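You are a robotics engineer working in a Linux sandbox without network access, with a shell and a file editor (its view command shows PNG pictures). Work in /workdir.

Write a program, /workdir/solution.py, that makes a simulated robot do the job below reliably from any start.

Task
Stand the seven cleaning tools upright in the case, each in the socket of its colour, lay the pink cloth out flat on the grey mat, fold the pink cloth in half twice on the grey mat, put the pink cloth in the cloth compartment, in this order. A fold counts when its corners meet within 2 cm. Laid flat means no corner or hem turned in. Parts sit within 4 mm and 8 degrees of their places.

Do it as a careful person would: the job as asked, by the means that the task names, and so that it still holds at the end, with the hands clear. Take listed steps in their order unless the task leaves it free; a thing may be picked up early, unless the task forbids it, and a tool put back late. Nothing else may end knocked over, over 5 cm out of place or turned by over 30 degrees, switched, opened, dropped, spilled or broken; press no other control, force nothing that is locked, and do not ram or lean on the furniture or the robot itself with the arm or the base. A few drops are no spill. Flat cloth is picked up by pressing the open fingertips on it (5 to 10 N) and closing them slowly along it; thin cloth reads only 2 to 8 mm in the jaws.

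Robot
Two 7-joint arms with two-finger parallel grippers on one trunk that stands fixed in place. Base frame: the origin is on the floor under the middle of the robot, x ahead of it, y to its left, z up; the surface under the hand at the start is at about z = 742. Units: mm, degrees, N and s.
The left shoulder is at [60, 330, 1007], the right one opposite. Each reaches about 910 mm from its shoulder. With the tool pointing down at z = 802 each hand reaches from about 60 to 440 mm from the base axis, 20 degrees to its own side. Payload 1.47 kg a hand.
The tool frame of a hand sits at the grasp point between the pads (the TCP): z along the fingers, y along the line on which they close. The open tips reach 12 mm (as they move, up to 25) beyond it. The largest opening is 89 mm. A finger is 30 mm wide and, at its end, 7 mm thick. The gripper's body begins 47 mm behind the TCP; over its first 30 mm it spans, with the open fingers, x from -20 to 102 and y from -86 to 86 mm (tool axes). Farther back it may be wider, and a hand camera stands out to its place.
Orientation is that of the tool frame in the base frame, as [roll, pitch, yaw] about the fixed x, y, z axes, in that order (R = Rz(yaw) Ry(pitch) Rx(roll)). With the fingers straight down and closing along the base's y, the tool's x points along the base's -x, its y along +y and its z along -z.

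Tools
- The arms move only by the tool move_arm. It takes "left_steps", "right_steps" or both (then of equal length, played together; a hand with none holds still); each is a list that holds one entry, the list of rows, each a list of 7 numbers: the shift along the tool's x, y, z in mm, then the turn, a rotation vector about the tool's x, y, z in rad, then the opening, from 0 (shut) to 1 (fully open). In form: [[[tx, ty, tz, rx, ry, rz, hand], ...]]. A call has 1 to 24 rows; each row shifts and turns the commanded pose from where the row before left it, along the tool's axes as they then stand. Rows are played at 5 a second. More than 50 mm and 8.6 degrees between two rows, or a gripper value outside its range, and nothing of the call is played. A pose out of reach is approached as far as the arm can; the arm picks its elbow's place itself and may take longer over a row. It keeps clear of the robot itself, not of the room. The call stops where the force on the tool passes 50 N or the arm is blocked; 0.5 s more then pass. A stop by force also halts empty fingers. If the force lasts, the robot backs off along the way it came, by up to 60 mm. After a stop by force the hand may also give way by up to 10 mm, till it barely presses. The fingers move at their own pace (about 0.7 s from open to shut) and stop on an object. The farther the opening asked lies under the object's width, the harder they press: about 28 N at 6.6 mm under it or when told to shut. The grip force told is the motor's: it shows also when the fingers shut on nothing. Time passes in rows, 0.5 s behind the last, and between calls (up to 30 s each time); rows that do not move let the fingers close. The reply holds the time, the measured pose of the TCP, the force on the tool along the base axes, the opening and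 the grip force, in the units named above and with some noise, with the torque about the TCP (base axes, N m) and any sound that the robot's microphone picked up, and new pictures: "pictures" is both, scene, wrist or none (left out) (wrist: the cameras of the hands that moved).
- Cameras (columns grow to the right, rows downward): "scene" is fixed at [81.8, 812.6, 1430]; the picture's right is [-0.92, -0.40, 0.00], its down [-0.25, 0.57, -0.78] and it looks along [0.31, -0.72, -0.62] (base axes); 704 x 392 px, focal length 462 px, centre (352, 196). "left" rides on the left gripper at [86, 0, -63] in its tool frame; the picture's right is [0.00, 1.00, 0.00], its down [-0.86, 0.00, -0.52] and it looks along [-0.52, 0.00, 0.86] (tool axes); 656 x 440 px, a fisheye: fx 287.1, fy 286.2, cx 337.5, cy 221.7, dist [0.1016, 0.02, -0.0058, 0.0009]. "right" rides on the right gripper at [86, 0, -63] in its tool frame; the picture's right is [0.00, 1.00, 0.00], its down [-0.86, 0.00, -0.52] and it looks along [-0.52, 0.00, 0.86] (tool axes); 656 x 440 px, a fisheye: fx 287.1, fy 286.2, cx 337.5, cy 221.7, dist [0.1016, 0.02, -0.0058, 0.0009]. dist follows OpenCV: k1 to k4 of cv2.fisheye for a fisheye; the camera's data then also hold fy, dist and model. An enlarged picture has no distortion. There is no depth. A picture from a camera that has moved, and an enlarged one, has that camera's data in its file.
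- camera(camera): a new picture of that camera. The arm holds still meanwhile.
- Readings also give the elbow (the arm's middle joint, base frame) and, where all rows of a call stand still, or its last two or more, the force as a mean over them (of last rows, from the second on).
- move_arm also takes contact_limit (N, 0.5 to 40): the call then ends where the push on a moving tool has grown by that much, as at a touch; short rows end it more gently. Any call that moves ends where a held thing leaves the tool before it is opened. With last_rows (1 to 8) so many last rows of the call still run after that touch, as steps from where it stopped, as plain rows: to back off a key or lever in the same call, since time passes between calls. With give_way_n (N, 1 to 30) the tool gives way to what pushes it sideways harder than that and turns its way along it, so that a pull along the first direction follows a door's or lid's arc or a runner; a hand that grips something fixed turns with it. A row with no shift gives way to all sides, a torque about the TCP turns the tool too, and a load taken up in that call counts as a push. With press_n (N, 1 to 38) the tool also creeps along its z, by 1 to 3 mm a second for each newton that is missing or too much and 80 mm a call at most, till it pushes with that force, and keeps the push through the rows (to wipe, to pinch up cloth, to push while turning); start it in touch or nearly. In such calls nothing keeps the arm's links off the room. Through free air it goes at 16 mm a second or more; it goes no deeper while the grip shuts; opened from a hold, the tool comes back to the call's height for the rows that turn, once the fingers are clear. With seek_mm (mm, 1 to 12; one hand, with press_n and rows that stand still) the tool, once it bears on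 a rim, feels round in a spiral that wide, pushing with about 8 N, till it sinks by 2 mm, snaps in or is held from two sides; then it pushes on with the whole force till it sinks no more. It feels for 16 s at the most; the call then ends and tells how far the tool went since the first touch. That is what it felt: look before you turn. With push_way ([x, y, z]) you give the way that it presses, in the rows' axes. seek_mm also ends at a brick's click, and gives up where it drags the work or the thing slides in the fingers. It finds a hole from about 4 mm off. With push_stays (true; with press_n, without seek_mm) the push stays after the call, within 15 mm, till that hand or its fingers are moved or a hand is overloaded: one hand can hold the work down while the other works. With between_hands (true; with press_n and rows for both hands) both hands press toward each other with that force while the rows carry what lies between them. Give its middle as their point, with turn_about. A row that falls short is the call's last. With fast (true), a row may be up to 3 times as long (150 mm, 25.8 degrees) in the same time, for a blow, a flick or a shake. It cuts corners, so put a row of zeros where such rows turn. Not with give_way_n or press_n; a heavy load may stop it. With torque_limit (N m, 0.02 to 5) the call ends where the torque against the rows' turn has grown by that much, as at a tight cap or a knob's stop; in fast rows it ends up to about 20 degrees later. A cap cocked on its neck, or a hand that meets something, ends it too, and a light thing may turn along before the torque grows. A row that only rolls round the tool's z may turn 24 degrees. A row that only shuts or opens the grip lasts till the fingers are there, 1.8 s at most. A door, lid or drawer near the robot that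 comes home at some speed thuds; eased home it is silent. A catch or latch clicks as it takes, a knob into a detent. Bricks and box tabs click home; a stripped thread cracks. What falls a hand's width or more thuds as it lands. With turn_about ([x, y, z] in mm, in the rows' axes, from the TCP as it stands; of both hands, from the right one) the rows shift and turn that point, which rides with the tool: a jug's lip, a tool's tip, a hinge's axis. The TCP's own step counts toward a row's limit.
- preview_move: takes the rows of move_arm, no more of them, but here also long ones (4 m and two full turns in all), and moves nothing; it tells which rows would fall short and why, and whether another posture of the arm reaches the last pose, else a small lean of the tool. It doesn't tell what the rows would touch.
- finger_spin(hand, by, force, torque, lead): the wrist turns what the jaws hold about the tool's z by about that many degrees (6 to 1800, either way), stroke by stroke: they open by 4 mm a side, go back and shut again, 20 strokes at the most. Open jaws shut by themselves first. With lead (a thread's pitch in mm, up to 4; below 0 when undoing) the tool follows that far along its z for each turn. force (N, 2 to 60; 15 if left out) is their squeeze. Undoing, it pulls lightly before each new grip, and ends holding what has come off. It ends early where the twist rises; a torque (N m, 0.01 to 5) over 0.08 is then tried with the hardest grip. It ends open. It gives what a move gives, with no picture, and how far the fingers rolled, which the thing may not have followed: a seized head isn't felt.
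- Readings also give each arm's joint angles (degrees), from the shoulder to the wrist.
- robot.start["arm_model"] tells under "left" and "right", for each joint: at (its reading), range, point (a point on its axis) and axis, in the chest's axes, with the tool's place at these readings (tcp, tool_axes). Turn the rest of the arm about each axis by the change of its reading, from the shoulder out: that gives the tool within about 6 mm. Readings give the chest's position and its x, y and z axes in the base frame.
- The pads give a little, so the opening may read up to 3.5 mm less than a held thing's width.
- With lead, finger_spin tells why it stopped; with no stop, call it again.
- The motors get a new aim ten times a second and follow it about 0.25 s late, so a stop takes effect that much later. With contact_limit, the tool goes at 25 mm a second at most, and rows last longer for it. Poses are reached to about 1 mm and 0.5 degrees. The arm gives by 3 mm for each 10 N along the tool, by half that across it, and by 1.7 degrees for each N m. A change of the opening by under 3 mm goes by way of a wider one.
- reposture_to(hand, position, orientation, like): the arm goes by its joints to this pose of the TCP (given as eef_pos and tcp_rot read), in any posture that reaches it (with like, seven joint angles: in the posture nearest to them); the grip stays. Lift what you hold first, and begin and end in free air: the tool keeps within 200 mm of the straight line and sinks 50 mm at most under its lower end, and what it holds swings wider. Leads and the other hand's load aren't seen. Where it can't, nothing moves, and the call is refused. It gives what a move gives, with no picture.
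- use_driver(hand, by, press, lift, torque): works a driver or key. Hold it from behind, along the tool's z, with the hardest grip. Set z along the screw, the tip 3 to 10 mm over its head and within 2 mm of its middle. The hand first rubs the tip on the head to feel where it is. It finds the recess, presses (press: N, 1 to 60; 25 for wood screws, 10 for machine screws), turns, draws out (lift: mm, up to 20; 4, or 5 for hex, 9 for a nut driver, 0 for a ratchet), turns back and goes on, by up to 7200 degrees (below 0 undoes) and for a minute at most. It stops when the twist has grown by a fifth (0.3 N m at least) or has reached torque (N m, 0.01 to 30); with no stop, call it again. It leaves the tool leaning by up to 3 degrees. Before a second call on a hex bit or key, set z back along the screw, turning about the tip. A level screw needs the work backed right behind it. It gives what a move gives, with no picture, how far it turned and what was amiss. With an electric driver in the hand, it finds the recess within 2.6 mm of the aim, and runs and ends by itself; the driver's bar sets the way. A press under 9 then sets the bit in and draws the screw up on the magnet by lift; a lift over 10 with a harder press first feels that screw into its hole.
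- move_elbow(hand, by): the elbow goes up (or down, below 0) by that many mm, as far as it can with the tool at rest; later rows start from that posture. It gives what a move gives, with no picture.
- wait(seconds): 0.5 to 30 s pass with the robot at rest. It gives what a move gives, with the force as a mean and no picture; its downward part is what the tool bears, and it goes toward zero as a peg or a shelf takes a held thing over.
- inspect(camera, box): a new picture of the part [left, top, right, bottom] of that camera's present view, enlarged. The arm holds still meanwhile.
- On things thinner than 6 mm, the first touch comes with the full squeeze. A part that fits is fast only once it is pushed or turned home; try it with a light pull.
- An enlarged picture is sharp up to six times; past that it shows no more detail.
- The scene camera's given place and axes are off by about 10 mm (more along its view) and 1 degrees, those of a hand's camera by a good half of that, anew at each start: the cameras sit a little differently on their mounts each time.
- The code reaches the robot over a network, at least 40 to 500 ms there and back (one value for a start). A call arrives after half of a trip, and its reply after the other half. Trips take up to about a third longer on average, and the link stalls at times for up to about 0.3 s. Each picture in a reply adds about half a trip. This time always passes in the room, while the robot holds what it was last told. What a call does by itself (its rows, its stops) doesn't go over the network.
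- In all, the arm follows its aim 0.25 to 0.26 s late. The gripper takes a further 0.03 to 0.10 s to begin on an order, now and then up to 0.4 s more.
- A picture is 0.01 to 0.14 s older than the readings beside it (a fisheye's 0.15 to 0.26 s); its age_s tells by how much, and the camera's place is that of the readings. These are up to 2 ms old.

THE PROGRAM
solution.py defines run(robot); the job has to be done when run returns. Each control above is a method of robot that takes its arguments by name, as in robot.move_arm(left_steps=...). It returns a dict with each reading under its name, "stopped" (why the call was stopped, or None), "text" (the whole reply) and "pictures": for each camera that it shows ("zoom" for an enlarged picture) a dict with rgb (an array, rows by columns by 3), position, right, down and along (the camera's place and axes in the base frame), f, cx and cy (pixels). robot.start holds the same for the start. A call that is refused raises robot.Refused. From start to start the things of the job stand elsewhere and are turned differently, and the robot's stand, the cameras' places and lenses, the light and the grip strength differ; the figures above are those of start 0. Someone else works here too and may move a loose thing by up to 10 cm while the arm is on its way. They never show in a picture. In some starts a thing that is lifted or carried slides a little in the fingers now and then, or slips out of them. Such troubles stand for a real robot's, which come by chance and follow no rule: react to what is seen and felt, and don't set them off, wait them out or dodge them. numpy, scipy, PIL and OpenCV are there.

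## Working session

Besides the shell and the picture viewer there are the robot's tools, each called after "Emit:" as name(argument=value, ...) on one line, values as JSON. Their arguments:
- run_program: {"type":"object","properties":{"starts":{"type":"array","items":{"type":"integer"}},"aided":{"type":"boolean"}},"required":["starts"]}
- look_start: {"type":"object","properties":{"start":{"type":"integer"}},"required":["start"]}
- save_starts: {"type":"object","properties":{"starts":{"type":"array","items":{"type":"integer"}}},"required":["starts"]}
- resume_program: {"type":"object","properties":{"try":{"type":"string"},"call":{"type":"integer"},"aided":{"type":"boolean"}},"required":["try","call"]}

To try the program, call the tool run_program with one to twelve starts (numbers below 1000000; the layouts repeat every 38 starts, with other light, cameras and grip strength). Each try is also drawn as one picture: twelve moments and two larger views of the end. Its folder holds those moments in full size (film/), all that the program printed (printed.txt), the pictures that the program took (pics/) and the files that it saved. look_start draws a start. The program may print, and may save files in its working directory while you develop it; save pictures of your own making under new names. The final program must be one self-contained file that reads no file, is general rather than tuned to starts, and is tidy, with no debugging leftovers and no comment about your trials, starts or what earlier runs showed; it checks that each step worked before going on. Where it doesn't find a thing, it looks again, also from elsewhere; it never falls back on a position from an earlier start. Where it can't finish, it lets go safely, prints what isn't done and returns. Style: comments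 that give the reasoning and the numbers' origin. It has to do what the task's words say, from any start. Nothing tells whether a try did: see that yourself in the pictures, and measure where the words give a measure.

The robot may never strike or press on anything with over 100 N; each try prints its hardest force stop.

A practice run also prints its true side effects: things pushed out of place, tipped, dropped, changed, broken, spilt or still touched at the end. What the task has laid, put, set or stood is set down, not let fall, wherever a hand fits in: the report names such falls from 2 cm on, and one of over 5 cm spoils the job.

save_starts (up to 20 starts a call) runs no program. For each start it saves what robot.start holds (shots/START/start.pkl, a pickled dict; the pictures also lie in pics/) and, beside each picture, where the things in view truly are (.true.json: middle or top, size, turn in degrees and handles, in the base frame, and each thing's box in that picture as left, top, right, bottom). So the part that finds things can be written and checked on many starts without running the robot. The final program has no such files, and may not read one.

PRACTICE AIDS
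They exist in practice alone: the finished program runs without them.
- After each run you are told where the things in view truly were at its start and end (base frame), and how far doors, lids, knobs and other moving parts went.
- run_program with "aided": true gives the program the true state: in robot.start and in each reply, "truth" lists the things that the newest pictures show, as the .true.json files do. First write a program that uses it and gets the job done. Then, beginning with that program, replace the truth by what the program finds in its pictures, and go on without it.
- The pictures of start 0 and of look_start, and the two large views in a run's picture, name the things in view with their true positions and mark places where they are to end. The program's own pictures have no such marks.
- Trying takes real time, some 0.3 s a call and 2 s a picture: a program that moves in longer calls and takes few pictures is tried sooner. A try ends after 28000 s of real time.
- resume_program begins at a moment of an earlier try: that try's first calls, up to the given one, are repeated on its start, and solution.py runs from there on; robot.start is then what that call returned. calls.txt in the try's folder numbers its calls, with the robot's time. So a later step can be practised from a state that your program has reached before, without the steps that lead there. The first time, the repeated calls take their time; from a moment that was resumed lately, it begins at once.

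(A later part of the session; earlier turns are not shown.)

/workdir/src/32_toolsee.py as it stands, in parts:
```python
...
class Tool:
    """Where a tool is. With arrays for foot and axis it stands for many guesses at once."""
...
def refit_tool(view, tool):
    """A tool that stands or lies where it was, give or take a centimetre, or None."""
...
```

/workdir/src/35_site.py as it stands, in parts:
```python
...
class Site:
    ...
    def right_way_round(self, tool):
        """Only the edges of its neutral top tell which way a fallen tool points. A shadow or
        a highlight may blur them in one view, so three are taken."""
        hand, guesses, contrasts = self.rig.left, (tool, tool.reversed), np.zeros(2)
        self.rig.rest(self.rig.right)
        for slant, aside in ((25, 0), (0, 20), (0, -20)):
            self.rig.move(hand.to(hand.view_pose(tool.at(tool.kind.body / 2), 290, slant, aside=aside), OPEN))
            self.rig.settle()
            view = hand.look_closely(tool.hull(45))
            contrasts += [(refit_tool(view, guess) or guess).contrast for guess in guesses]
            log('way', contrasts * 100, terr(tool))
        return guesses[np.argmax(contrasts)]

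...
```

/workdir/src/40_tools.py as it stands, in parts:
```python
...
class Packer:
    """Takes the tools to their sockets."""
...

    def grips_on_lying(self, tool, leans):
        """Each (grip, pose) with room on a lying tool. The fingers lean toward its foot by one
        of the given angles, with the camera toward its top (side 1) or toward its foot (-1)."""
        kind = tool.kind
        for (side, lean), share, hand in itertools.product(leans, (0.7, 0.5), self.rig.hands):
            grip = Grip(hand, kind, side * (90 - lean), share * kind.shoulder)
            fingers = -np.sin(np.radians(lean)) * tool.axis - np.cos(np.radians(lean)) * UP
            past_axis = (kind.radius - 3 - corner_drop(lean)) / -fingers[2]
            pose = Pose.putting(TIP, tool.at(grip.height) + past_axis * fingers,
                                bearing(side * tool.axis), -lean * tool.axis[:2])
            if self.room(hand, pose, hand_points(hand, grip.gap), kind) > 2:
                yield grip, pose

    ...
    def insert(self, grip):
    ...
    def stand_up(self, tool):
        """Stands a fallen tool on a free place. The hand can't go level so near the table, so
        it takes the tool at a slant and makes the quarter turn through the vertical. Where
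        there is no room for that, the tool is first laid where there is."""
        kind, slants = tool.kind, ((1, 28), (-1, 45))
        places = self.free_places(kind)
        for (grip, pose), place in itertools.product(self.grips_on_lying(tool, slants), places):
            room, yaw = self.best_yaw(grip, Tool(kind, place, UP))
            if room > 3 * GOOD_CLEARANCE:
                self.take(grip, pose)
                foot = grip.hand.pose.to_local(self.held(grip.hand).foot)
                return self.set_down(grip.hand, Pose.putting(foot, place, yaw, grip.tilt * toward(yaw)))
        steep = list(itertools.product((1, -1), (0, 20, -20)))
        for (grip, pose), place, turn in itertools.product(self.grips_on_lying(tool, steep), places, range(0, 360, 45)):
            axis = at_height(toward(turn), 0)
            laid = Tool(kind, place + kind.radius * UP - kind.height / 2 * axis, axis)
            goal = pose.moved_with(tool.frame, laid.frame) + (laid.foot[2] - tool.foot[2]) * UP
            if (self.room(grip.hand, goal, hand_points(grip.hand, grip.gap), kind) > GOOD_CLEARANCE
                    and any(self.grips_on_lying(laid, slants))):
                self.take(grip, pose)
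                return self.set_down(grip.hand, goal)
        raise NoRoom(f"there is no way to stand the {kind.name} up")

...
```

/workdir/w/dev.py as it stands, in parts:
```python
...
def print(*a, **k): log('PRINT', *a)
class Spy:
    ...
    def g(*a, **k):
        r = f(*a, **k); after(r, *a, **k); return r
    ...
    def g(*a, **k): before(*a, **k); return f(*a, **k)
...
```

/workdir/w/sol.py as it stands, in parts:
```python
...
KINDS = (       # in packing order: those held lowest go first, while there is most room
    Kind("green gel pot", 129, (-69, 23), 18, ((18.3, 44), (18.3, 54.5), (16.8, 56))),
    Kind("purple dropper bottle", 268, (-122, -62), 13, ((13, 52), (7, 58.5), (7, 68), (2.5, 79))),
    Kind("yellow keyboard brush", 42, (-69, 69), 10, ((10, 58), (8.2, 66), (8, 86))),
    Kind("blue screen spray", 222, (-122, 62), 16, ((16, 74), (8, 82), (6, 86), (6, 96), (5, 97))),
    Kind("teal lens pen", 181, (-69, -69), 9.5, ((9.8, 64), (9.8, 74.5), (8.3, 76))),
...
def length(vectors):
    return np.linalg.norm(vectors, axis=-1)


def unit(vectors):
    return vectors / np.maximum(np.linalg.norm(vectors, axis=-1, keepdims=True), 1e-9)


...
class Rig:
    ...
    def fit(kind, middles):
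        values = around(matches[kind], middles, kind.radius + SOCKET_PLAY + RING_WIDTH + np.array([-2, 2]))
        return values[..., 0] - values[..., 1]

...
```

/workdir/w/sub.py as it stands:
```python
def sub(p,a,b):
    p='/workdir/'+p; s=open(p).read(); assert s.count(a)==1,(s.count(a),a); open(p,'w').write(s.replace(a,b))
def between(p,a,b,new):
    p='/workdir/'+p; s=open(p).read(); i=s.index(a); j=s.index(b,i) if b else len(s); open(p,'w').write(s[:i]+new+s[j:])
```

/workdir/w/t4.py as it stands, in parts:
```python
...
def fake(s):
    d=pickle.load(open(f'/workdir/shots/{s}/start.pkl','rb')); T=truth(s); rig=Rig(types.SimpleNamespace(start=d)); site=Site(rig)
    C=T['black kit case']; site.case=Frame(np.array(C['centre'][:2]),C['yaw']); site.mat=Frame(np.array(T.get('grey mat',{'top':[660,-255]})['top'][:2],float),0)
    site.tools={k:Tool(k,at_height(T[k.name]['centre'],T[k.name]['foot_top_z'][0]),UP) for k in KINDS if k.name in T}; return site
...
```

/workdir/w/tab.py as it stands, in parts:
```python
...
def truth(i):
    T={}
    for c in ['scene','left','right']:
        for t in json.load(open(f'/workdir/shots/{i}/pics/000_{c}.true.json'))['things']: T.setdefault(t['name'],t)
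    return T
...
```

Emit:
run_program(starts=[70,108,146,184,222,57,95,112], aided=true)

```text
start 70: the program ran to its end; ended at 94 s after 65 calls; force stops 0; side effects: none; picture: runs/082_start70/film.png
truly, at the start (base frame, mm): black kit case middle [593.0, 320.0, 755.0], turned 94.0 degrees; blue screen spray middle [417.0, 249.0, 788.0], turned -13.0 degrees; red air duster middle [522.0, 533.0, 792.0], turned -153.0 degrees; purple dropper bottle middle [399.0, 51.0, 781.0], turned -137.0 degrees; yellow keyboard brush middle [446.0, 326.0, 783.0], turned -111.0 degrees; green gel pot middle [425.0, 502.0, 768.0], turned 69.0 degrees; orange swab tube middle [491.0, 167.0, 752.0], turned -178.0 degrees; teal lens pen middle [454.0, 555.0, 778.0], turned -127.0 degrees; pink cloth middle [577.0, -49.0, 762.0], its own corners [[543.0, 37.0, 751.0], [571.0, -42.0, 743.0], [524.0, -82.0, 752.0], [648.0, 21.0, 743.0]], 27% lying open; grey mat top [560.0, -55.0, 742.0], turned -90.0 degrees; cloth compartment top [590.0, 375.0, 746.0], turned 94.0 degrees; teal t-shirt middle [389.0, 936.0, 784.0], its own corners (two of the hem, then the upper outer ends) [[295.0, 928.0, 744.0], [399.0, 955.0, 742.0], [308.0, 808.0, 752.0], [320.0, 996.0, 741.0]], the middle of its top edge [499.0, 904.0, 744.0], 12% lying open
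truly, at the end (base frame, mm): black kit case middle [593.0, 320.0, 755.0], turned 94.0 degrees; blue screen spray middle [417.0, 249.0, 788.0], turned -13.0 degrees; red air duster middle [522.0, 533.0, 792.0], turned -153.0 degrees; purple dropper bottle middle [399.0, 51.0, 781.0], turned -137.0 degrees; yellow keyboard brush middle [446.0, 326.0, 783.0], turned -111.0 degrees; green gel pot middle [425.0, 502.0, 768.0], turned 69.0 degrees; orange swab tube middle [491.0, 167.0, 752.0], turned -178.0 degrees; teal lens pen middle [454.0, 555.0, 778.0], turned -127.0 degrees; pink cloth middle [577.0, -49.0, 762.0], its own corners [[543.0, 37.0, 751.0], [571.0, -42.0, 743.0], [524.0, -82.0, 752.0], [648.0, 21.0, 743.0]], 27% lying open; grey mat top [560.0, -55.0, 742.0], turned -90.0 degrees; cloth compartment top [590.0, 375.0, 746.0], turned 94.0 degrees
truly, parts that move: light switch rocker turns from -7 (shut) to 7 (open) degrees: 7 at the start, 7 to 7 on the way, 7 at the end

start 108: the program ran to its end; ended at 109 s after 65 calls; force stops 0; side effects: none; picture: runs/082_start108/film.png
truly, at the start (base frame, mm): black kit case middle [593.0, 320.0, 755.0], turned 94.0 degrees; blue screen spray middle [417.0, 249.0, 788.0], turned -13.0 degrees; red air duster middle [521.0, 534.0, 792.0], turned -153.0 degrees; purple dropper bottle middle [399.0, 51.0, 781.0], turned -137.0 degrees; yellow keyboard brush middle [446.0, 326.0, 783.0], turned -111.0 degrees; green gel pot middle [425.0, 502.0, 768.0], turned 69.0 degrees; orange swab tube middle [491.0, 167.0, 752.0], turned -178.0 degrees; teal lens pen middle [454.0, 555.0, 778.0], turned -127.0 degrees; pink cloth middle [577.0, -49.0, 762.0], its own corners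 [[543.0, 37.0, 751.0], [571.0, -41.0, 743.0], [524.0, -82.0, 752.0], [648.0, 21.0, 743.0]], 27% lying open; grey mat top [560.0, -55.0, 742.0], turned -90.0 degrees; cloth compartment top [589.0, 375.0, 746.0], turned 94.0 degrees
truly, at the end (base frame, mm): black kit case middle [593.0, 320.0, 755.0], turned 94.0 degrees; blue screen spray middle [417.0, 249.0, 788.0], turned -13.0 degrees; red air duster middle [521.0, 534.0, 792.0], turned -153.0 degrees; purple dropper bottle middle [399.0, 51.0, 781.0], turned -137.0 degrees; yellow keyboard brush middle [446.0, 326.0, 783.0], turned -111.0 degrees; green gel pot middle [425.0, 502.0, 768.0], turned 69.0 degrees; orange swab tube middle [491.0, 167.0, 752.0], turned -178.0 degrees; teal lens pen middle [454.0, 555.0, 778.0], turned -127.0 degrees; pink cloth middle [577.0, -49.0, 762.0], its own corners [[543.0, 37.0, 751.0], [571.0, -41.0, 743.0], [524.0, -82.0, 752.0], [648.0, 21.0, 743.0]], 27% lying open; grey mat top [560.0, -55.0, 742.0], turned -90.0 degrees; cloth compartment top [589.0, 375.0, 746.0], turned 94.0 degrees
truly, parts that move: light switch rocker turns from -7 (shut) to 7 (open) degrees: 7 at the start, 7 to 7 on the way, 7 at the end

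start 146: the program ran to its end; ended at 116 s after 65 calls; force stops 0; side effects: none; picture: runs/082_start146/film.png
truly, at the start (base frame, mm): black kit case middle [593.0, 320.0, 755.0], turned 94.0 degrees; blue screen spray middle [417.0, 249.0, 788.0], turned -13.0 degrees; red air duster middle [522.0, 533.0, 792.0], turned -153.0 degrees; purple dropper bottle middle [399.0, 51.0, 781.0], turned -137.0 degrees; yellow keyboard brush middle [446.0, 326.0, 783.0], turned -111.0 degrees; green gel pot middle [425.0, 502.0, 768.0], turned 69.0 degrees; orange swab tube middle [491.0, 167.0, 752.0], turned -178.0 degrees; teal lens pen middle [454.0, 555.0, 778.0], turned -127.0 degrees; pink cloth middle [577.0, -49.0, 762.0], its own corners [[543.0, 37.0, 751.0], [571.0, -42.0, 743.0], [524.0, -82.0, 752.0], [648.0, 21.0, 743.0]], 27% lying open; grey mat top [560.0, -55.0, 742.0], turned -90.0 degrees; cloth compartment top [590.0, 375.0, 746.0], turned 94.0 degrees
truly, at the end (base frame, mm): black kit case middle [593.0, 320.0, 755.0], turned 94.0 degrees; blue screen spray middle [417.0, 249.0, 788.0], turned -13.0 degrees; red air duster middle [522.0, 533.0, 792.0], turned -153.0 degrees; purple dropper bottle middle [399.0, 51.0, 781.0], turned -137.0 degrees; yellow keyboard brush middle [446.0, 326.0, 783.0], turned -111.0 degrees; green gel pot middle [425.0, 502.0, 768.0], turned 69.0 degrees; orange swab tube middle [491.0, 167.0, 752.0], turned -178.0 degrees; teal lens pen middle [454.0, 555.0, 778.0], turned -127.0 degrees; pink cloth middle [577.0, -49.0, 762.0], its own corners [[543.0, 37.0, 751.0], [571.0, -42.0, 743.0], [524.0, -82.0, 752.0], [648.0, 21.0, 743.0]], 27% lying open; grey mat top [560.0, -55.0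, 742.0], turned -90.0 degrees; cloth compartment top [590.0, 375.0, 746.0], turned 94.0 degrees

start 184: the program ran to its end; ended at 94 s after 65 calls; force stops 0; side effects: none; picture: runs/082_start184/film.png
truly, at the start (base frame, mm): black kit case middle [593.0, 320.0, 755.0], turned 94.0 degrees; blue screen spray middle [417.0, 249.0, 788.0], turned -13.0 degrees; red air duster middle [521.0, 534.0, 792.0], turned -153.0 degrees; purple dropper bottle middle [399.0, 51.0, 781.0], turned -137.0 degrees; yellow keyboard brush middle [446.0, 326.0, 783.0], turned -111.0 degrees; green gel pot middle [425.0, 502.0, 768.0], turned 69.0 degrees; orange swab tube middle [491.0, 167.0, 752.0], turned -178.0 degrees; teal lens pen middle [454.0, 555.0, 778.0], turned -127.0 degrees; pink cloth middle [577.0, -49.0, 762.0], its own corners [[543.0, 37.0, 751.0], [571.0, -41.0, 743.0], [524.0, -82.0, 752.0], [648.0, 21.0, 743.0]], 27% lying open; cloth compartment top [589.0, 375.0, 746.0], turned 94.0 degrees; light switch rocker middle [886.0, -230.0, 1143.0], turned to 7.0 degrees (shut -7.0, open 7.0)
truly, at the end (base frame, mm): black kit case middle [593.0, 320.0, 755.0], turned 94.0 degrees; blue screen spray middle [417.0, 249.0, 788.0], turned -13.0 degrees; red air duster middle [521.0, 534.0, 792.0], turned -153.0 degrees; purple dropper bottle middle [399.0, 51.0, 781.0], turned -137.0 degrees; yellow keyboard brush middle [446.0, 326.0, 783.0], turned -111.0 degrees; green gel pot middle [425.0, 502.0, 768.0], turned 69.0 degrees; orange swab tube middle [491.0, 167.0, 752.0], turned -178.0 degrees; teal lens pen middle [454.0, 555.0, 778.0], turned -127.0 degrees; pink cloth middle [577.0, -49.0, 762.0], its own corners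 [[543.0, 37.0, 751.0], [571.0, -41.0, 743.0], [524.0, -82.0, 752.0], [648.0, 21.0, 743.0]], 27% lying open; grey mat top [560.0, -55.0, 742.0], turned -90.0 degrees; cloth compartment top [589.0, 375.0, 746.0], turned 94.0 degrees
truly, parts that move: light switch rocker turns from -7 (shut) to 7 (open) degrees: 7 at the start, 7 to 7 on the way, 7 at the end

start 222: the program ran to its end; ended at 95 s after 65 calls; force stops 0; side effects: none; picture: runs/082_start222/film.png
truly, at the start (base frame, mm): black kit case middle [593.0, 320.0, 755.0], turned 94.0 degrees; blue screen spray middle [417.0, 249.0, 788.0], turned -13.0 degrees; red air duster middle [521.0, 534.0, 792.0], turned -153.0 degrees; purple dropper bottle middle [399.0, 51.0, 781.0], turned -137.0 degrees; yellow keyboard brush middle [446.0, 326.0, 783.0], turned -111.0 degrees; green gel pot middle [425.0, 502.0, 768.0], turned 69.0 degrees; orange swab tube middle [491.0, 167.0, 752.0], turned -178.0 degrees; teal lens pen middle [454.0, 555.0, 778.0], turned -127.0 degrees; pink cloth middle [577.0, -49.0, 762.0], its own corners [[543.0, 37.0, 751.0], [571.0, -41.0, 743.0], [524.0, -82.0, 752.0], [648.0, 21.0, 743.0]], 27% lying open; grey mat top [560.0, -55.0, 742.0], turned -90.0 degrees; cloth compartment top [589.0, 375.0, 746.0], turned 94.0 degrees
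truly, at the end (base frame, mm): black kit case middle [593.0, 320.0, 755.0], turned 94.0 degrees; blue screen spray middle [417.0, 249.0, 788.0], turned -13.0 degrees; red air duster middle [521.0, 534.0, 792.0], turned -153.0 degrees; purple dropper bottle middle [399.0, 51.0, 781.0], turned -137.0 degrees; yellow keyboard brush middle [446.0, 326.0, 783.0], turned -111.0 degrees; green gel pot middle [425.0, 502.0, 768.0], turned 69.0 degrees; orange swab tube middle [491.0, 167.0, 752.0], turned -178.0 degrees; teal lens pen middle [454.0, 555.0, 778.0], turned -127.0 degrees; pink cloth middle [577.0, -49.0, 762.0], its own corners [[543.0, 37.0, 751.0], [571.0, -41.0, 743.0], [524.0, -82.0, 752.0], [648.0, 21.0, 743.0]], 27% lying open; grey mat top [560.0, -55.0, 742.0], turned -90.0 degrees; cloth compartment top [589.0, 375.0, 746.0], turned 94.0 degrees
truly, parts that move: light switch rocker turns from -7 (shut) to 7 (open) degrees: 7 at the start, 7 to 7 on the way, 7 at the end

start 57: the program ran to its end; ended at 96 s after 65 calls; force stops 0; side effects: none; picture: runs/082_start57/film.png
truly, at the start (base frame, mm): black kit case middle [659.0, 352.0, 755.0], turned 119.0 degrees; blue screen spray middle [372.0, 205.0, 788.0], turned -168.0 degrees; red air duster middle [423.0, 339.0, 792.0], turned 12.0 degrees; purple dropper bottle middle [349.0, 79.0, 781.0], turned -91.0 degrees; yellow keyboard brush middle [339.0, 393.0, 783.0], turned -73.0 degrees; green gel pot middle [418.0, 459.0, 768.0], turned -41.0 degrees; orange swab tube middle [345.0, 496.0, 782.0], turned 91.0 degrees; teal lens pen middle [425.0, 163.0, 750.0], turned 179.0 degrees; pink cloth middle [496.0, -84.0, 762.0], its own corners [[428.0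, -37.0, 759.0], [480.0, -79.0, 743.0], [452.0, -138.0, 744.0], [548.0, 4.0, 743.0]], 26% lying open; grey mat top [510.0, -55.0, 742.0], turned -90.0 degrees; cloth compartment top [633.0, 401.0, 746.0], turned 119.0 degrees
truly, at the end (base frame, mm): black kit case middle [659.0, 352.0, 755.0], turned 119.0 degrees; blue screen spray middle [372.0, 205.0, 788.0], turned -168.0 degrees; red air duster middle [423.0, 339.0, 792.0], turned 12.0 degrees; purple dropper bottle middle [349.0, 79.0, 781.0], turned -91.0 degrees; yellow keyboard brush middle [339.0, 393.0, 783.0], turned -73.0 degrees; green gel pot middle [418.0, 459.0, 768.0], turned -41.0 degrees; orange swab tube middle [345.0, 496.0, 782.0], turned 91.0 degrees; teal lens pen middle [425.0, 163.0, 750.0], turned 179.0 degrees; pink cloth middle [496.0, -84.0, 762.0], its own corners [[428.0, -37.0, 759.0], [480.0, -79.0, 743.0], [452.0, -138.0, 744.0], [548.0, 4.0, 743.0]], 26% lying open; grey mat top [510.0, -55.0, 742.0], turned -90.0 degrees; cloth compartment top [633.0, 401.0, 746.0], turned 119.0 degrees
truly, parts that move: light switch rocker turns from -7 (shut) to 7 (open) degrees: 7 at the start, 7 to 7 on the way, 7 at the end

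start 95: the program ran to its end; ended at 101 s after 65 calls; force stops 0; side effects: none; picture: runs/082_start95/film.png
truly, at the start (base frame, mm): black kit case middle [659.0, 353.0, 755.0], turned 119.0 degrees; blue screen spray middle [372.0, 205.0, 788.0], turned -168.0 degrees; red air duster middle [423.0, 340.0, 792.0], turned 12.0 degrees; purple dropper bottle middle [349.0, 79.0, 781.0], turned -91.0 degrees; yellow keyboard brush middle [338.0, 393.0, 783.0], turned -73.0 degrees; green gel pot middle [418.0, 459.0, 768.0], turned -41.0 degrees; orange swab tube middle [345.0, 496.0, 782.0], turned 91.0 degrees; teal lens pen middle [425.0, 163.0, 750.0], turned 179.0 degrees; pink cloth middle [496.0, -84.0, 762.0], its own corners [[428.0, -37.0, 759.0], [480.0, -79.0, 743.0], [452.0, -138.0, 744.0], [548.0, 4.0, 743.0]], 26% lying open; grey mat top [510.0, -55.0, 742.0], turned -90.0 degrees; cloth compartment top [633.0, 401.0, 746.0], turned 119.0 degrees
truly, at the end (base frame, mm): black kit case middle [659.0, 353.0, 755.0], turned 119.0 degrees; blue screen spray middle [372.0, 205.0, 788.0], turned -168.0 degrees; red air duster middle [423.0, 340.0, 792.0], turned 12.0 degrees; purple dropper bottle middle [349.0, 79.0, 781.0], turned -91.0 degrees; yellow keyboard brush middle [338.0, 393.0, 783.0], turned -73.0 degrees; green gel pot middle [418.0, 459.0, 768.0], turned -41.0 degrees; orange swab tube middle [345.0, 496.0, 782.0], turned 91.0 degrees; teal lens pen middle [425.0, 163.0, 750.0], turned 179.0 degrees; pink cloth middle [496.0, -84.0, 762.0], its own corners [[428.0, -37.0, 759.0], [480.0, -79.0, 743.0], [452.0, -138.0, 744.0], [548.0, 4.0, 743.0]], 26% lying open; grey mat top [510.0, -55.0, 742.0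], turned -90.0 degrees; cloth compartment top [633.0, 401.0, 746.0], turned 119.0 degrees
truly, parts that move: light switch rocker turns from -7 (shut) to 7 (open) degrees: 7 at the start, 7 to 7 on the way, 7 at the end

start 112: the program ran to its end; ended at 100 s after 65 calls; force stops 0; side effects: none; picture: runs/082_start112/film.png
truly, at the start (base frame, mm): black kit case middle [648.0, 271.0, 755.0], turned -99.0 degrees; blue screen spray middle [566.0, 38.0, 790.0], turned 18.0 degrees; red air duster middle [611.0, 476.0, 792.0], turned 30.0 degrees; purple dropper bottle middle [456.0, -54.0, 755.0], turned 121.0 degrees; yellow keyboard brush middle [463.0, 378.0, 783.0], turned -122.0 degrees; green gel pot middle [504.0, 498.0, 768.0], turned 95.0 degrees; orange swab tube middle [443.0, 312.0, 782.0], turned 113.0 degrees; teal lens pen middle [453.0, 230.0, 778.0], turned -149.0 degrees; pink cloth middle [547.0, -131.0, 761.0], its own corners [[485.0, -69.0, 743.0], [532.0, -159.0, 743.0], [560.0, -160.0, 762.0], [540.0, -50.0, 743.0]], 27% lying open; grey mat top [610.0, -105.0, 742.0], turned -90.0 degrees; cloth compartment top [639.0, 217.0, 746.0], turned -99.0 degrees
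truly, at the end (base frame, mm): black kit case middle [648.0, 271.0, 755.0], turned -99.0 degrees; blue screen spray middle [566.0, 38.0, 790.0], turned 18.0 degrees; red air duster middle [611.0, 476.0, 792.0], turned 30.0 degrees; purple dropper bottle middle [456.0, -54.0, 755.0], turned 121.0 degrees; yellow keyboard brush middle [463.0, 378.0, 783.0], turned -122.0 degrees; green gel pot middle [504.0, 498.0, 768.0], turned 95.0 degrees; orange swab tube middle [443.0, 312.0, 782.0], turned 113.0 degrees; teal lens pen middle [453.0, 230.0, 778.0], turned -149.0 degrees; pink cloth middle [547.0, -131.0, 761.0], its own corners [[485.0, -69.0, 743.0], [532.0, -159.0, 743.0], [560.0, -160.0, 762.0], [540.0, -50.0, 743.0]], 27% lying open; grey mat top [610.0, -105.0, 742.0], turned -90.0 degrees; cloth compartment top [639.0, 217.0, 746.0], turned -99.0 degrees
```

```bash
cd /workdir; for d in runs/082_*; do echo $d; grep -E '\] (way|RESULT|Trace)' $d/log.txt | cut -c1-110; done; python3 w/mont.py 6 310 $(for d in runs/082_*; do ls $d/pics/*zoom.png | tail -3; done)
```

```text
runs/082_start108
[58 100s] way [59.3 70.1] [ -1.2 -13.    0. ]LYING[-0.1 -1.   0. ]
[61 103s] way [121.7 139.1] [ -1.2 -13.    0. ]LYING[-0.1 -1.   0. ]
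[65 108s] way [180.4 211.8] [ -1.2 -13.    0. ]LYING[-0.1 -1.   0. ]
[65 108s] RESULT [ 0.1 -1.1  0. ]LYING[ 0.1  1.  -0. ]
runs/082_start112
[58 91s] way [52.2 43.8] [-2.3  1.2  0. ]LYING[0.8 0.6 0. ]
[61 94s] way [105.7  92.8] [-2.3  1.2  0. ]LYING[0.8 0.6 0. ]
[65 100s] way [160.3 134. ] [-2.3  1.2  0. ]LYING[0.8 0.6 0. ]
[65 100s] RESULT [-2.3  1.2  0. ]LYING[0.8 0.6 0. ]
runs/082_start146
[58 106s] way [67.5 59. ] [-0.4 -0.6  0. ]LYING[-0.1  1.   0. ]
[61 110s] way [134.1 119.7] [-0.4 -0.6  0. ]LYING[-0.1  1.   0. ]
[65 116s] way [202.7 175. ] [-0.4 -0.6  0. ]LYING[-0.1  1.   0. ]
[65 116s] RESULT [-0.4 -0.6  0. ]LYING[-0.1  1.   0. ]
runs/082_start184
[58 86s] way [69.6 60.1] [1.3 0.4 0. ]LYING[0.1 1.  0. ]
[61 89s] way [138.4 121.1] [1.3 0.4 0. ]LYING[0.1 1.  0. ]
[65 94s] way [208.3 177.4] [1.3 0.4 0. ]LYING[0.1 1.  0. ]
[65 94s] RESULT [1.3 0.4 0. ]LYING[0.1 1.  0. ]
runs/082_start222
[58 86s] way [67.  58.4] [ 1.7 -0.4  0. ]LYING[0.1 1.  0. ]
[61 89s] way [132.8 117.9] [ 1.7 -0.4  0. ]LYING[0.1 1.  0. ]
[65 94s] way [200.  172.4] [ 1.7 -0.4  0. ]LYING[0.1 1.  0. ]
[65 94s] RESULT [ 1.7 -0.4  0. ]LYING[0.1 1.  0. ]
runs/082_start57
[58 88s] way [79.9 58.2] [ 1.4  2.3 -0.5]LYING[0.1 1.  0. ]
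[61 91s] way [157.9 119.8] [ 1.4  2.3 -0.5]LYING[0.1 1.  0. ]
[65 96s] way [241.5 183.5] [ 1.4  2.3 -0.5]LYING[0.1 1.  0. ]
[65 96s] RESULT [ 1.4  2.3 -0.5]LYING[0.1 1.  0. ]
runs/082_start70
[58 86s] way [67.8 59.6] [ 1.6 -0.5  0. ]LYING[0.1 1.  0. ]
[61 89s] way [136.3 120.2] [ 1.6 -0.5  0. ]LYING[0.1 1.  0. ]
[65 94s] way [204.8 176.3] [ 1.6 -0.5  0. ]LYING[0.1 1.  0. ]
[65 94s] RESULT [ 1.6 -0.5  0. ]LYING[0.1 1.  0. ]
runs/082_start95
[58 93s] way [67.3 78. ] [ -0.6 -11.5  -0.5]LYING[-0.1 -1.   0. ]
[61 96s] way [126.6 154.7] [ -0.6 -11.5  -0.5]LYING[-0.1 -1.   0. ]
[65 101s] way [188.3 235.3] [ -0.6 -11.5  -0.5]LYING[-0.1 -1.   0. ]
[65 101s] RESULT [ 0.7  0.5 -0.5]LYING[ 0.1  1.  -0. ]
```

View /workdir/w/a.png

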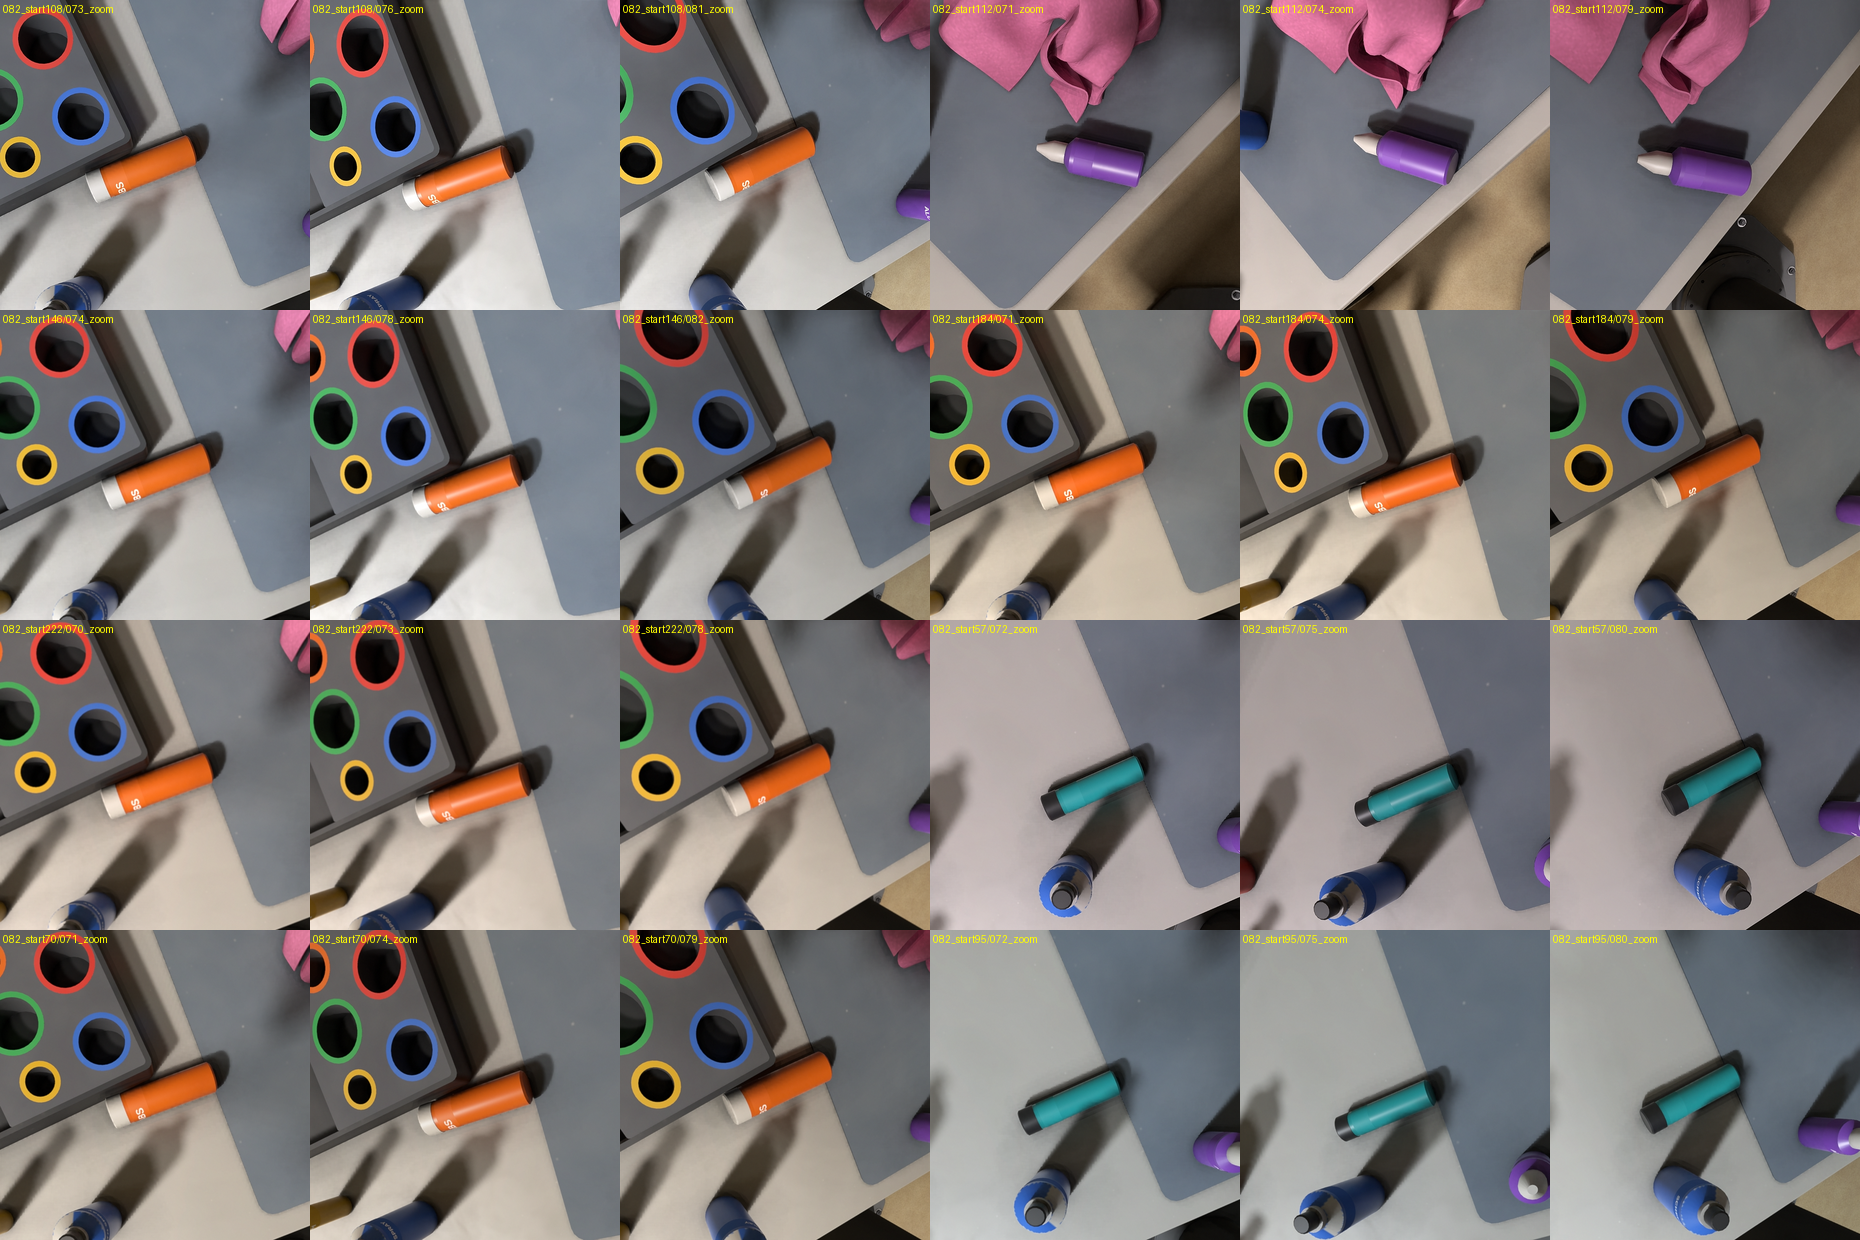

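```bash
cd /workdir; sed -n 1,14p w/t4.py | cut -c1-250; python3 - <<'E'
import sys; sys.path.insert(0,'/workdir/w')
from sub import sub
sub('src/40_tools.py','itertools.product(leans, (0.7, 0.5), self.rig.hands)','itertools.product(leans, shares, self.rig.hands)')
sub('src/40_tools.py','''    def grips_on_lying(self, tool, leans):
        """Each (grip, pose) with room on a lying tool. The fingers lean toward its foot by one
        of the given angles, with the camera toward its top (side 1) or toward its foot (-1)."""''','''    def grips_on_lying(self, tool, leans, shares=(0.7, 0.5)):
        """Each (grip, pose) with room on a lying tool, at these shares of its length. The fingers
        lean toward its foot by one of the given angles, with the camera toward its top (side 1)
        or toward its foot (-1)."""''')
sub('src/40_tools.py','''        steep = list(itertools.product((1, -1), (0, 20, -20)))
        for (grip, pose), place, turn in itertools.product(self.grips_on_lying(tool, steep), places, range(0, 360, 45)):''','''        steep = self.grips_on_lying(tool, itertools.product((1, -1), (0, 20, -20)), (0.5, 0.7, 0.3, 0.9, 0.2, 0.1))
        for (grip, pose), place, turn in itertools.product(steep, places, range(0, 360, 45)):''')
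sub('src/35_site.py','''        hand, guesses, contrasts = self.rig.left, (tool, tool.reversed), np.zeros(2)''','''        hand, guesses, contrasts = self.rig.left, [tool, tool.reversed], np.zeros(2)''')
sub('src/35_site.py','''            contrasts += [(refit_tool(view, guess) or guess).contrast for guess in guesses]
''','''            fits = [refit_tool(view, guess) or guess for guess in guesses]
            contrasts += [fit.contrast for fit in fits]
''')
sub('src/35_site.py','''        return guesses[np.argmax(contrasts)]''','''        return fits[np.argmax(contrasts)]''')
E
w/build.sh dev w/exp2.py; cat w/exp2.py w/build.sh | cut -c1-200; cd w; cat > t17.py <<'E'
from t4 import *
for s in (32,19,36):
    site=fake(s); T=truth(s); p=Packer(site)
    for k in KINDS:
        t=T[k.name]
        if t.get('tilt',0)>80:
            ax={32:[-.035,1,0],19:[0.02,1,0],36:[.857,.515,0]}[s]; ax=unit(np.array(ax)); site.tools[k]=tool=Tool(k,np.array(t['centre'])-k.height/2*ax,ax)
    p.take=lambda g,pose:(builtins.print(s,'take',g.hand.name,g.tilt,g.height,pose.yaw,pose.lean),p.loads.__setitem__(g.hand,(tool,g.hand.pose)))
    p.set_down=lambda h,pose:builtins.print('  down',pose.tcp,pose.yaw)
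    try: p.stand_up(tool)
    except Setback as e: builtins.print(s,e)
E
sed -i '1a import builtins' t17.py; time python3 t17.py 2>&1 | tail
```

```text
import sys,pickle,time,types; sys.path.insert(0,'/workdir/w')
from sol import *; from tab import truth
def fake(s):
    d=pickle.load(open(f'/workdir/shots/{s}/start.pkl','rb')); T=truth(s); rig=Rig(types.SimpleNamespace(start=d)); site=Site(rig)
    C=T['black kit case']; site.case=Frame(np.array(C['centre'][:2]),C['yaw']); site.mat=Frame(np.array(T.get('grey mat',{'top':[660,-255]})['top'][:2],float),0)
    site.tools={k:Tool(k,at_height(T[k.name]['centre'],T[k.name]['foot_top_z'][0]),UP) for k in KINDS if k.name in T}; return site
if __name__=='__main__':
  for s in range(38):
    site=fake(s); p=Packer(site); out=[]; t=time.time()
    for k in p.choose_order(list(site.tools)):
        try: g,r=p.choose_grip(site.tools[k]); out.append('%s-%s%d:%.0f'%(k.name[0],g.hand.name[0],g.tilt,r) if r<7 else '')
        except Setback: out.append('NONE')
        site.tools[k]=site.socket(k)
    print(s,*out,end='|')
UNDEFINED {'DROP'}
def run(robot):
    rig=Rig(Spy(robot)); site=Site(rig); L,R=rig.hands
    try:
        site.survey(); p=Packer(site)
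        if DROP:
            site.find_tools(); rng=np.random.default_rng(int(site.case.middle[0]))
            for k in rng.choice(KINDS,2,replace=False):
                g,_=p.choose_grip(site.tools[k]); p.take(g,g.pose(site.tools[k],p.best_yaw(g,site.tools[k])[1])); h=g.hand; q=h.pose
                rig.move(h.to(q+120*UP),h.to(Pose(at_height(q.tcp[:2]*.6+.4*site.case.middle,q.tcp[2]+120),q.yaw,(10,10)))); rig.move(h.to(h.pose+-50*UP)); rig.move(h.to(gap=50,rows=5)); p.loads.clear
        for i in range(10):
            try:
                if p.step(): log('DONE'); break
            except Setback as e:
                log('SETBACK',e); p.let_go()
        p.let_go()
    except Exception:
        log(traceback.format_exc()); rig.robot.wait(seconds=2); rig.robot.camera(camera='left'); rig.robot.camera(camera='scene')
#!/bin/bash
# build.sh            -> final solution.py ; build.sh dev [files] -> with logging hooks
cd /workdir; cat src/*.py > w/sol.py
if [ -z "$1" ]; then cp w/sol.py solution.py; else shift; cat w/sol.py w/dev.py "$@" > solution.py; fi
python3 w/names.py
(cd /tmp; python3 -c "import runpy; runpy.run_path(\"/workdir/solution.py\")")
32 take left 90 16.5 92.00453403210591 [-0.  0.]
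  down [389.5 414.  768. ] 0.0
19 take left 90 22.349999999999998 88.8542371618249 [0. 0.]
  down [513.93377887 202.93377887 768.        ] 45.0
36 take left 90 26.0 31.003067523855734 [0. 0.]
  down [478.5 164.  768. ] 180.0
real	0m0.726s
user	0m0.850s
sys	0m0.048s
```

```bash
cd /workdir; for d in runs/07[789]_* runs/08[01]_*; do grep -q '\] stow ' $d/log.txt && { echo "== $d"; sed -n '/\] stow /,$p' $d/log.txt | grep -E '\] (pinched|hang|stowed\?|STOWED)' | head -4 | sed -E 's/^\[[0-9]+ [0-9]+s\] //; s/corner.*//; s/top.*//; s/\], \[[-0-9., ]+\]\).*//' | tr '\n' ' ' | cut -c1-260; echo; }; done; grep -h -B12 '\] stow ' runs/081_start{44,60}/log.txt | grep -E 'FOLDED|folded' | cut -c1-200
```

```text
== runs/077_start40
pinched l 4.4  hang max 21 [[88, 0, 320], [91, 0, 299], [90, 0, 303], [92, -1, 308]]  stowed? [127.6 136.  126.4 142.2] [10.5  2.3  1.7  1. ] [83.4 77. ] STOWED True ([2, 4, 5, 8, 8, 11 

== runs/077_start41
pinched l 2.1  hang max 22 [[92, 3, 322], [83, 2, 301], [89, 2, 308], [95, 3, 316]]  stowed? [135.7 136.3 146.2 122.9] [1.2 3.1 6.7 0.2] [90.1 98.8] STOWED False ([8, 8, 15, 18, 18, 19 

== runs/077_start43
pinched l 3.3  hang max 20 [[82, 0, 316], [80, 0, 296], [80, 1, 308], [82, 1, 310]]  stowed? [122.2 137.3 128.  138.2] [0.9 0.5 2.  2.1] [72.  67.5] STOWED True ([4, 6, 9, 9, 12, 12 

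== runs/077_start58
pinched l 3.5  hang max 21 [[82, 1, 300], [84, 1, 307], [84, 1, 312], [92, 0, 319]]  stowed? [140.7 131.7 144.  129.2] [ 4.9 11.7  4.3  2. ] [67.9 77.5] STOWED True ([4, 7, 10, 11, 14, 18 

== runs/077_start60
pinched l 6.6  hang max 29 [[75, -1, 325], [88, -2, 298], [80, 3, 306], [81, -1, 310]]  stowed? [127.9 124.2 145.2 131.3] [4.8 2.2 6.7 1.7] [75.4 81.1] STOWED True ([4, 12, 13, 15, 17, 19 

== runs/077_start71
pinched l 5.3  hang max 31 [[84, 4, 319], [85, 0, 312], [88, 6, 331], [85, -1, 300]]  stowed? [129.4 121.6 147.4 142.8] [5.3 1.4 1.6 4.8] [78.6 74.1] STOWED True ([7, 8, 9, 10, 14, 15 

== runs/077_start74
pinched l 5.1  hang max 23 [[91, -2, 310], [94, -2, 326], [96, -1, 303], [94, 1, 304]]  stowed? [144.3 132.8 138.6 142.2] [3.2 2.1 0.9 2.3] [77.8 78.6] STOWED True ([2, 3, 4, 8, 10, 11 

== runs/079_start7
pinched l 4.3  stowed? [134.7 132.  147.  127.2] [2.7 2.9 7.9 3.4] [75.5 83.5] STOWED True ([5, 9, 12, 12, 14, 19 

== runs/080_start7
pinched l 5.7  hang max 19 [[103, -1, 304], [103, -1, 285], [101, 1, 290], [104, 3, 290]]  stowed? [159.7 125.  133.  130.6] [3.5 4.1 7.8 1.4] [85.1 93.6] STOWED True ([4, 10, 10, 11, 15, 18 

== runs/081_start38
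pinched l 6.0  hang max 15 [[89, 0, 286], [99, 0, 299], [91, 3, 299], [97, 4, 299]]  stowed? [133.2 123.3 130.5 137.5] [5.5 1.1 1.7 1.8] -13.42 STOWED True ([4, 5, 7, 7, 9, 13 

== runs/081_start42
pinched l 6.2  hang max 30 [[86, -4, 299], [89, 0, 299], [90, -2, 314], [91, -2, 284]]  stowed? [123.1 120.6 116.3 131.3] [2.2 3.6 3.7 3.7] -9.18 STOWED True ([6, 9, 11, 13, 14, 18 

== runs/081_start44
pinched l 4.7  hang max 20 [[93, 2, 303], [76, -40, 64], [94, 4, 283], [96, 3, 288]]  stowed? [ 97.1 152.3 127.1 129. ] [ 3.9 10.7  4.2  6.7] 15.14 stowed? [ 97.1 151.9 127.5 129.5] [ 4.4 10.9  4.4  6.7] 15.28 

== runs/081_start46
pinched l 3.6  hang max 18 [[93, 1, 304], [88, 0, 286], [87, 1, 295], [98, 1, 297]]  stowed? [136.3 123.4 131.4 120.6] [ 2.7 15.7  2.2  1.4] -16.42 STOWED True ([7, 13, 13, 15, 15, 19 

== runs/081_start51
pinched l 3.0  hang max 28 [[91, -1, 295], [97, 0, 301], [99, 2, 311], [98, -2, 283]]  stowed? [120.3 136.2 120.6 127.6] [3.2 4.5 6.5 1.2] -20.88 STOWED True ([3, 7, 8, 10, 11, 12 

== runs/081_start55
pinched l 4.1  hang max 12 [[88, 2, 293], [100, 2, 287], [91, 2, 296], [90, 0, 293]]  stowed? [124.3 129.7 137.8 133.4] [4.5 0.2 4.3 4.4] -18.98 STOWED True ([3, 6, 8, 9, 14, 17 

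== runs/081_start60
pinched l 5.5  hang max 7 [[88, -1, 292], [77, -32, 96], [90, 2, 286], [89, -1, 291]]  stowed? [124.1 110.9 137.5 123.1] [ 3.6  1.8 12.2  2.4] -11.29 STOWED True ([6, 12, 17, 36, 42, 53 

== runs/081_start73
pinched l 5.2  hang max 19 [[93, -2, 306], [95, 0, 287], [97, -1, 298], [100, 0, 297]]  stowed? [123.2 125.7 122.9 140.3] [9.8 1.7 1.5 1.8] -15.57 STOWED True ([5, 9, 14, 15, 15, 16 

[369 636s] FOLDED max 15 [[-123, 63, 12], [-123, 59, 1], [-114, 70, 1], [-123, 59, 8]] top 30.0
[373 640s] folded? 2 [127.9 137.4 132.1 146.4] [1.8 0.5 0.2 6. ]
[368 678s] FOLDED max 16 [[-162, 61, 17], [-160, 58, 1], [-161, 63, 7], [-163, 57, 15]] top 17.0
[372 682s] folded? 2 [129.3 138.6 132.1 141.7] [2.8 0.9 1.9 1.6]
```

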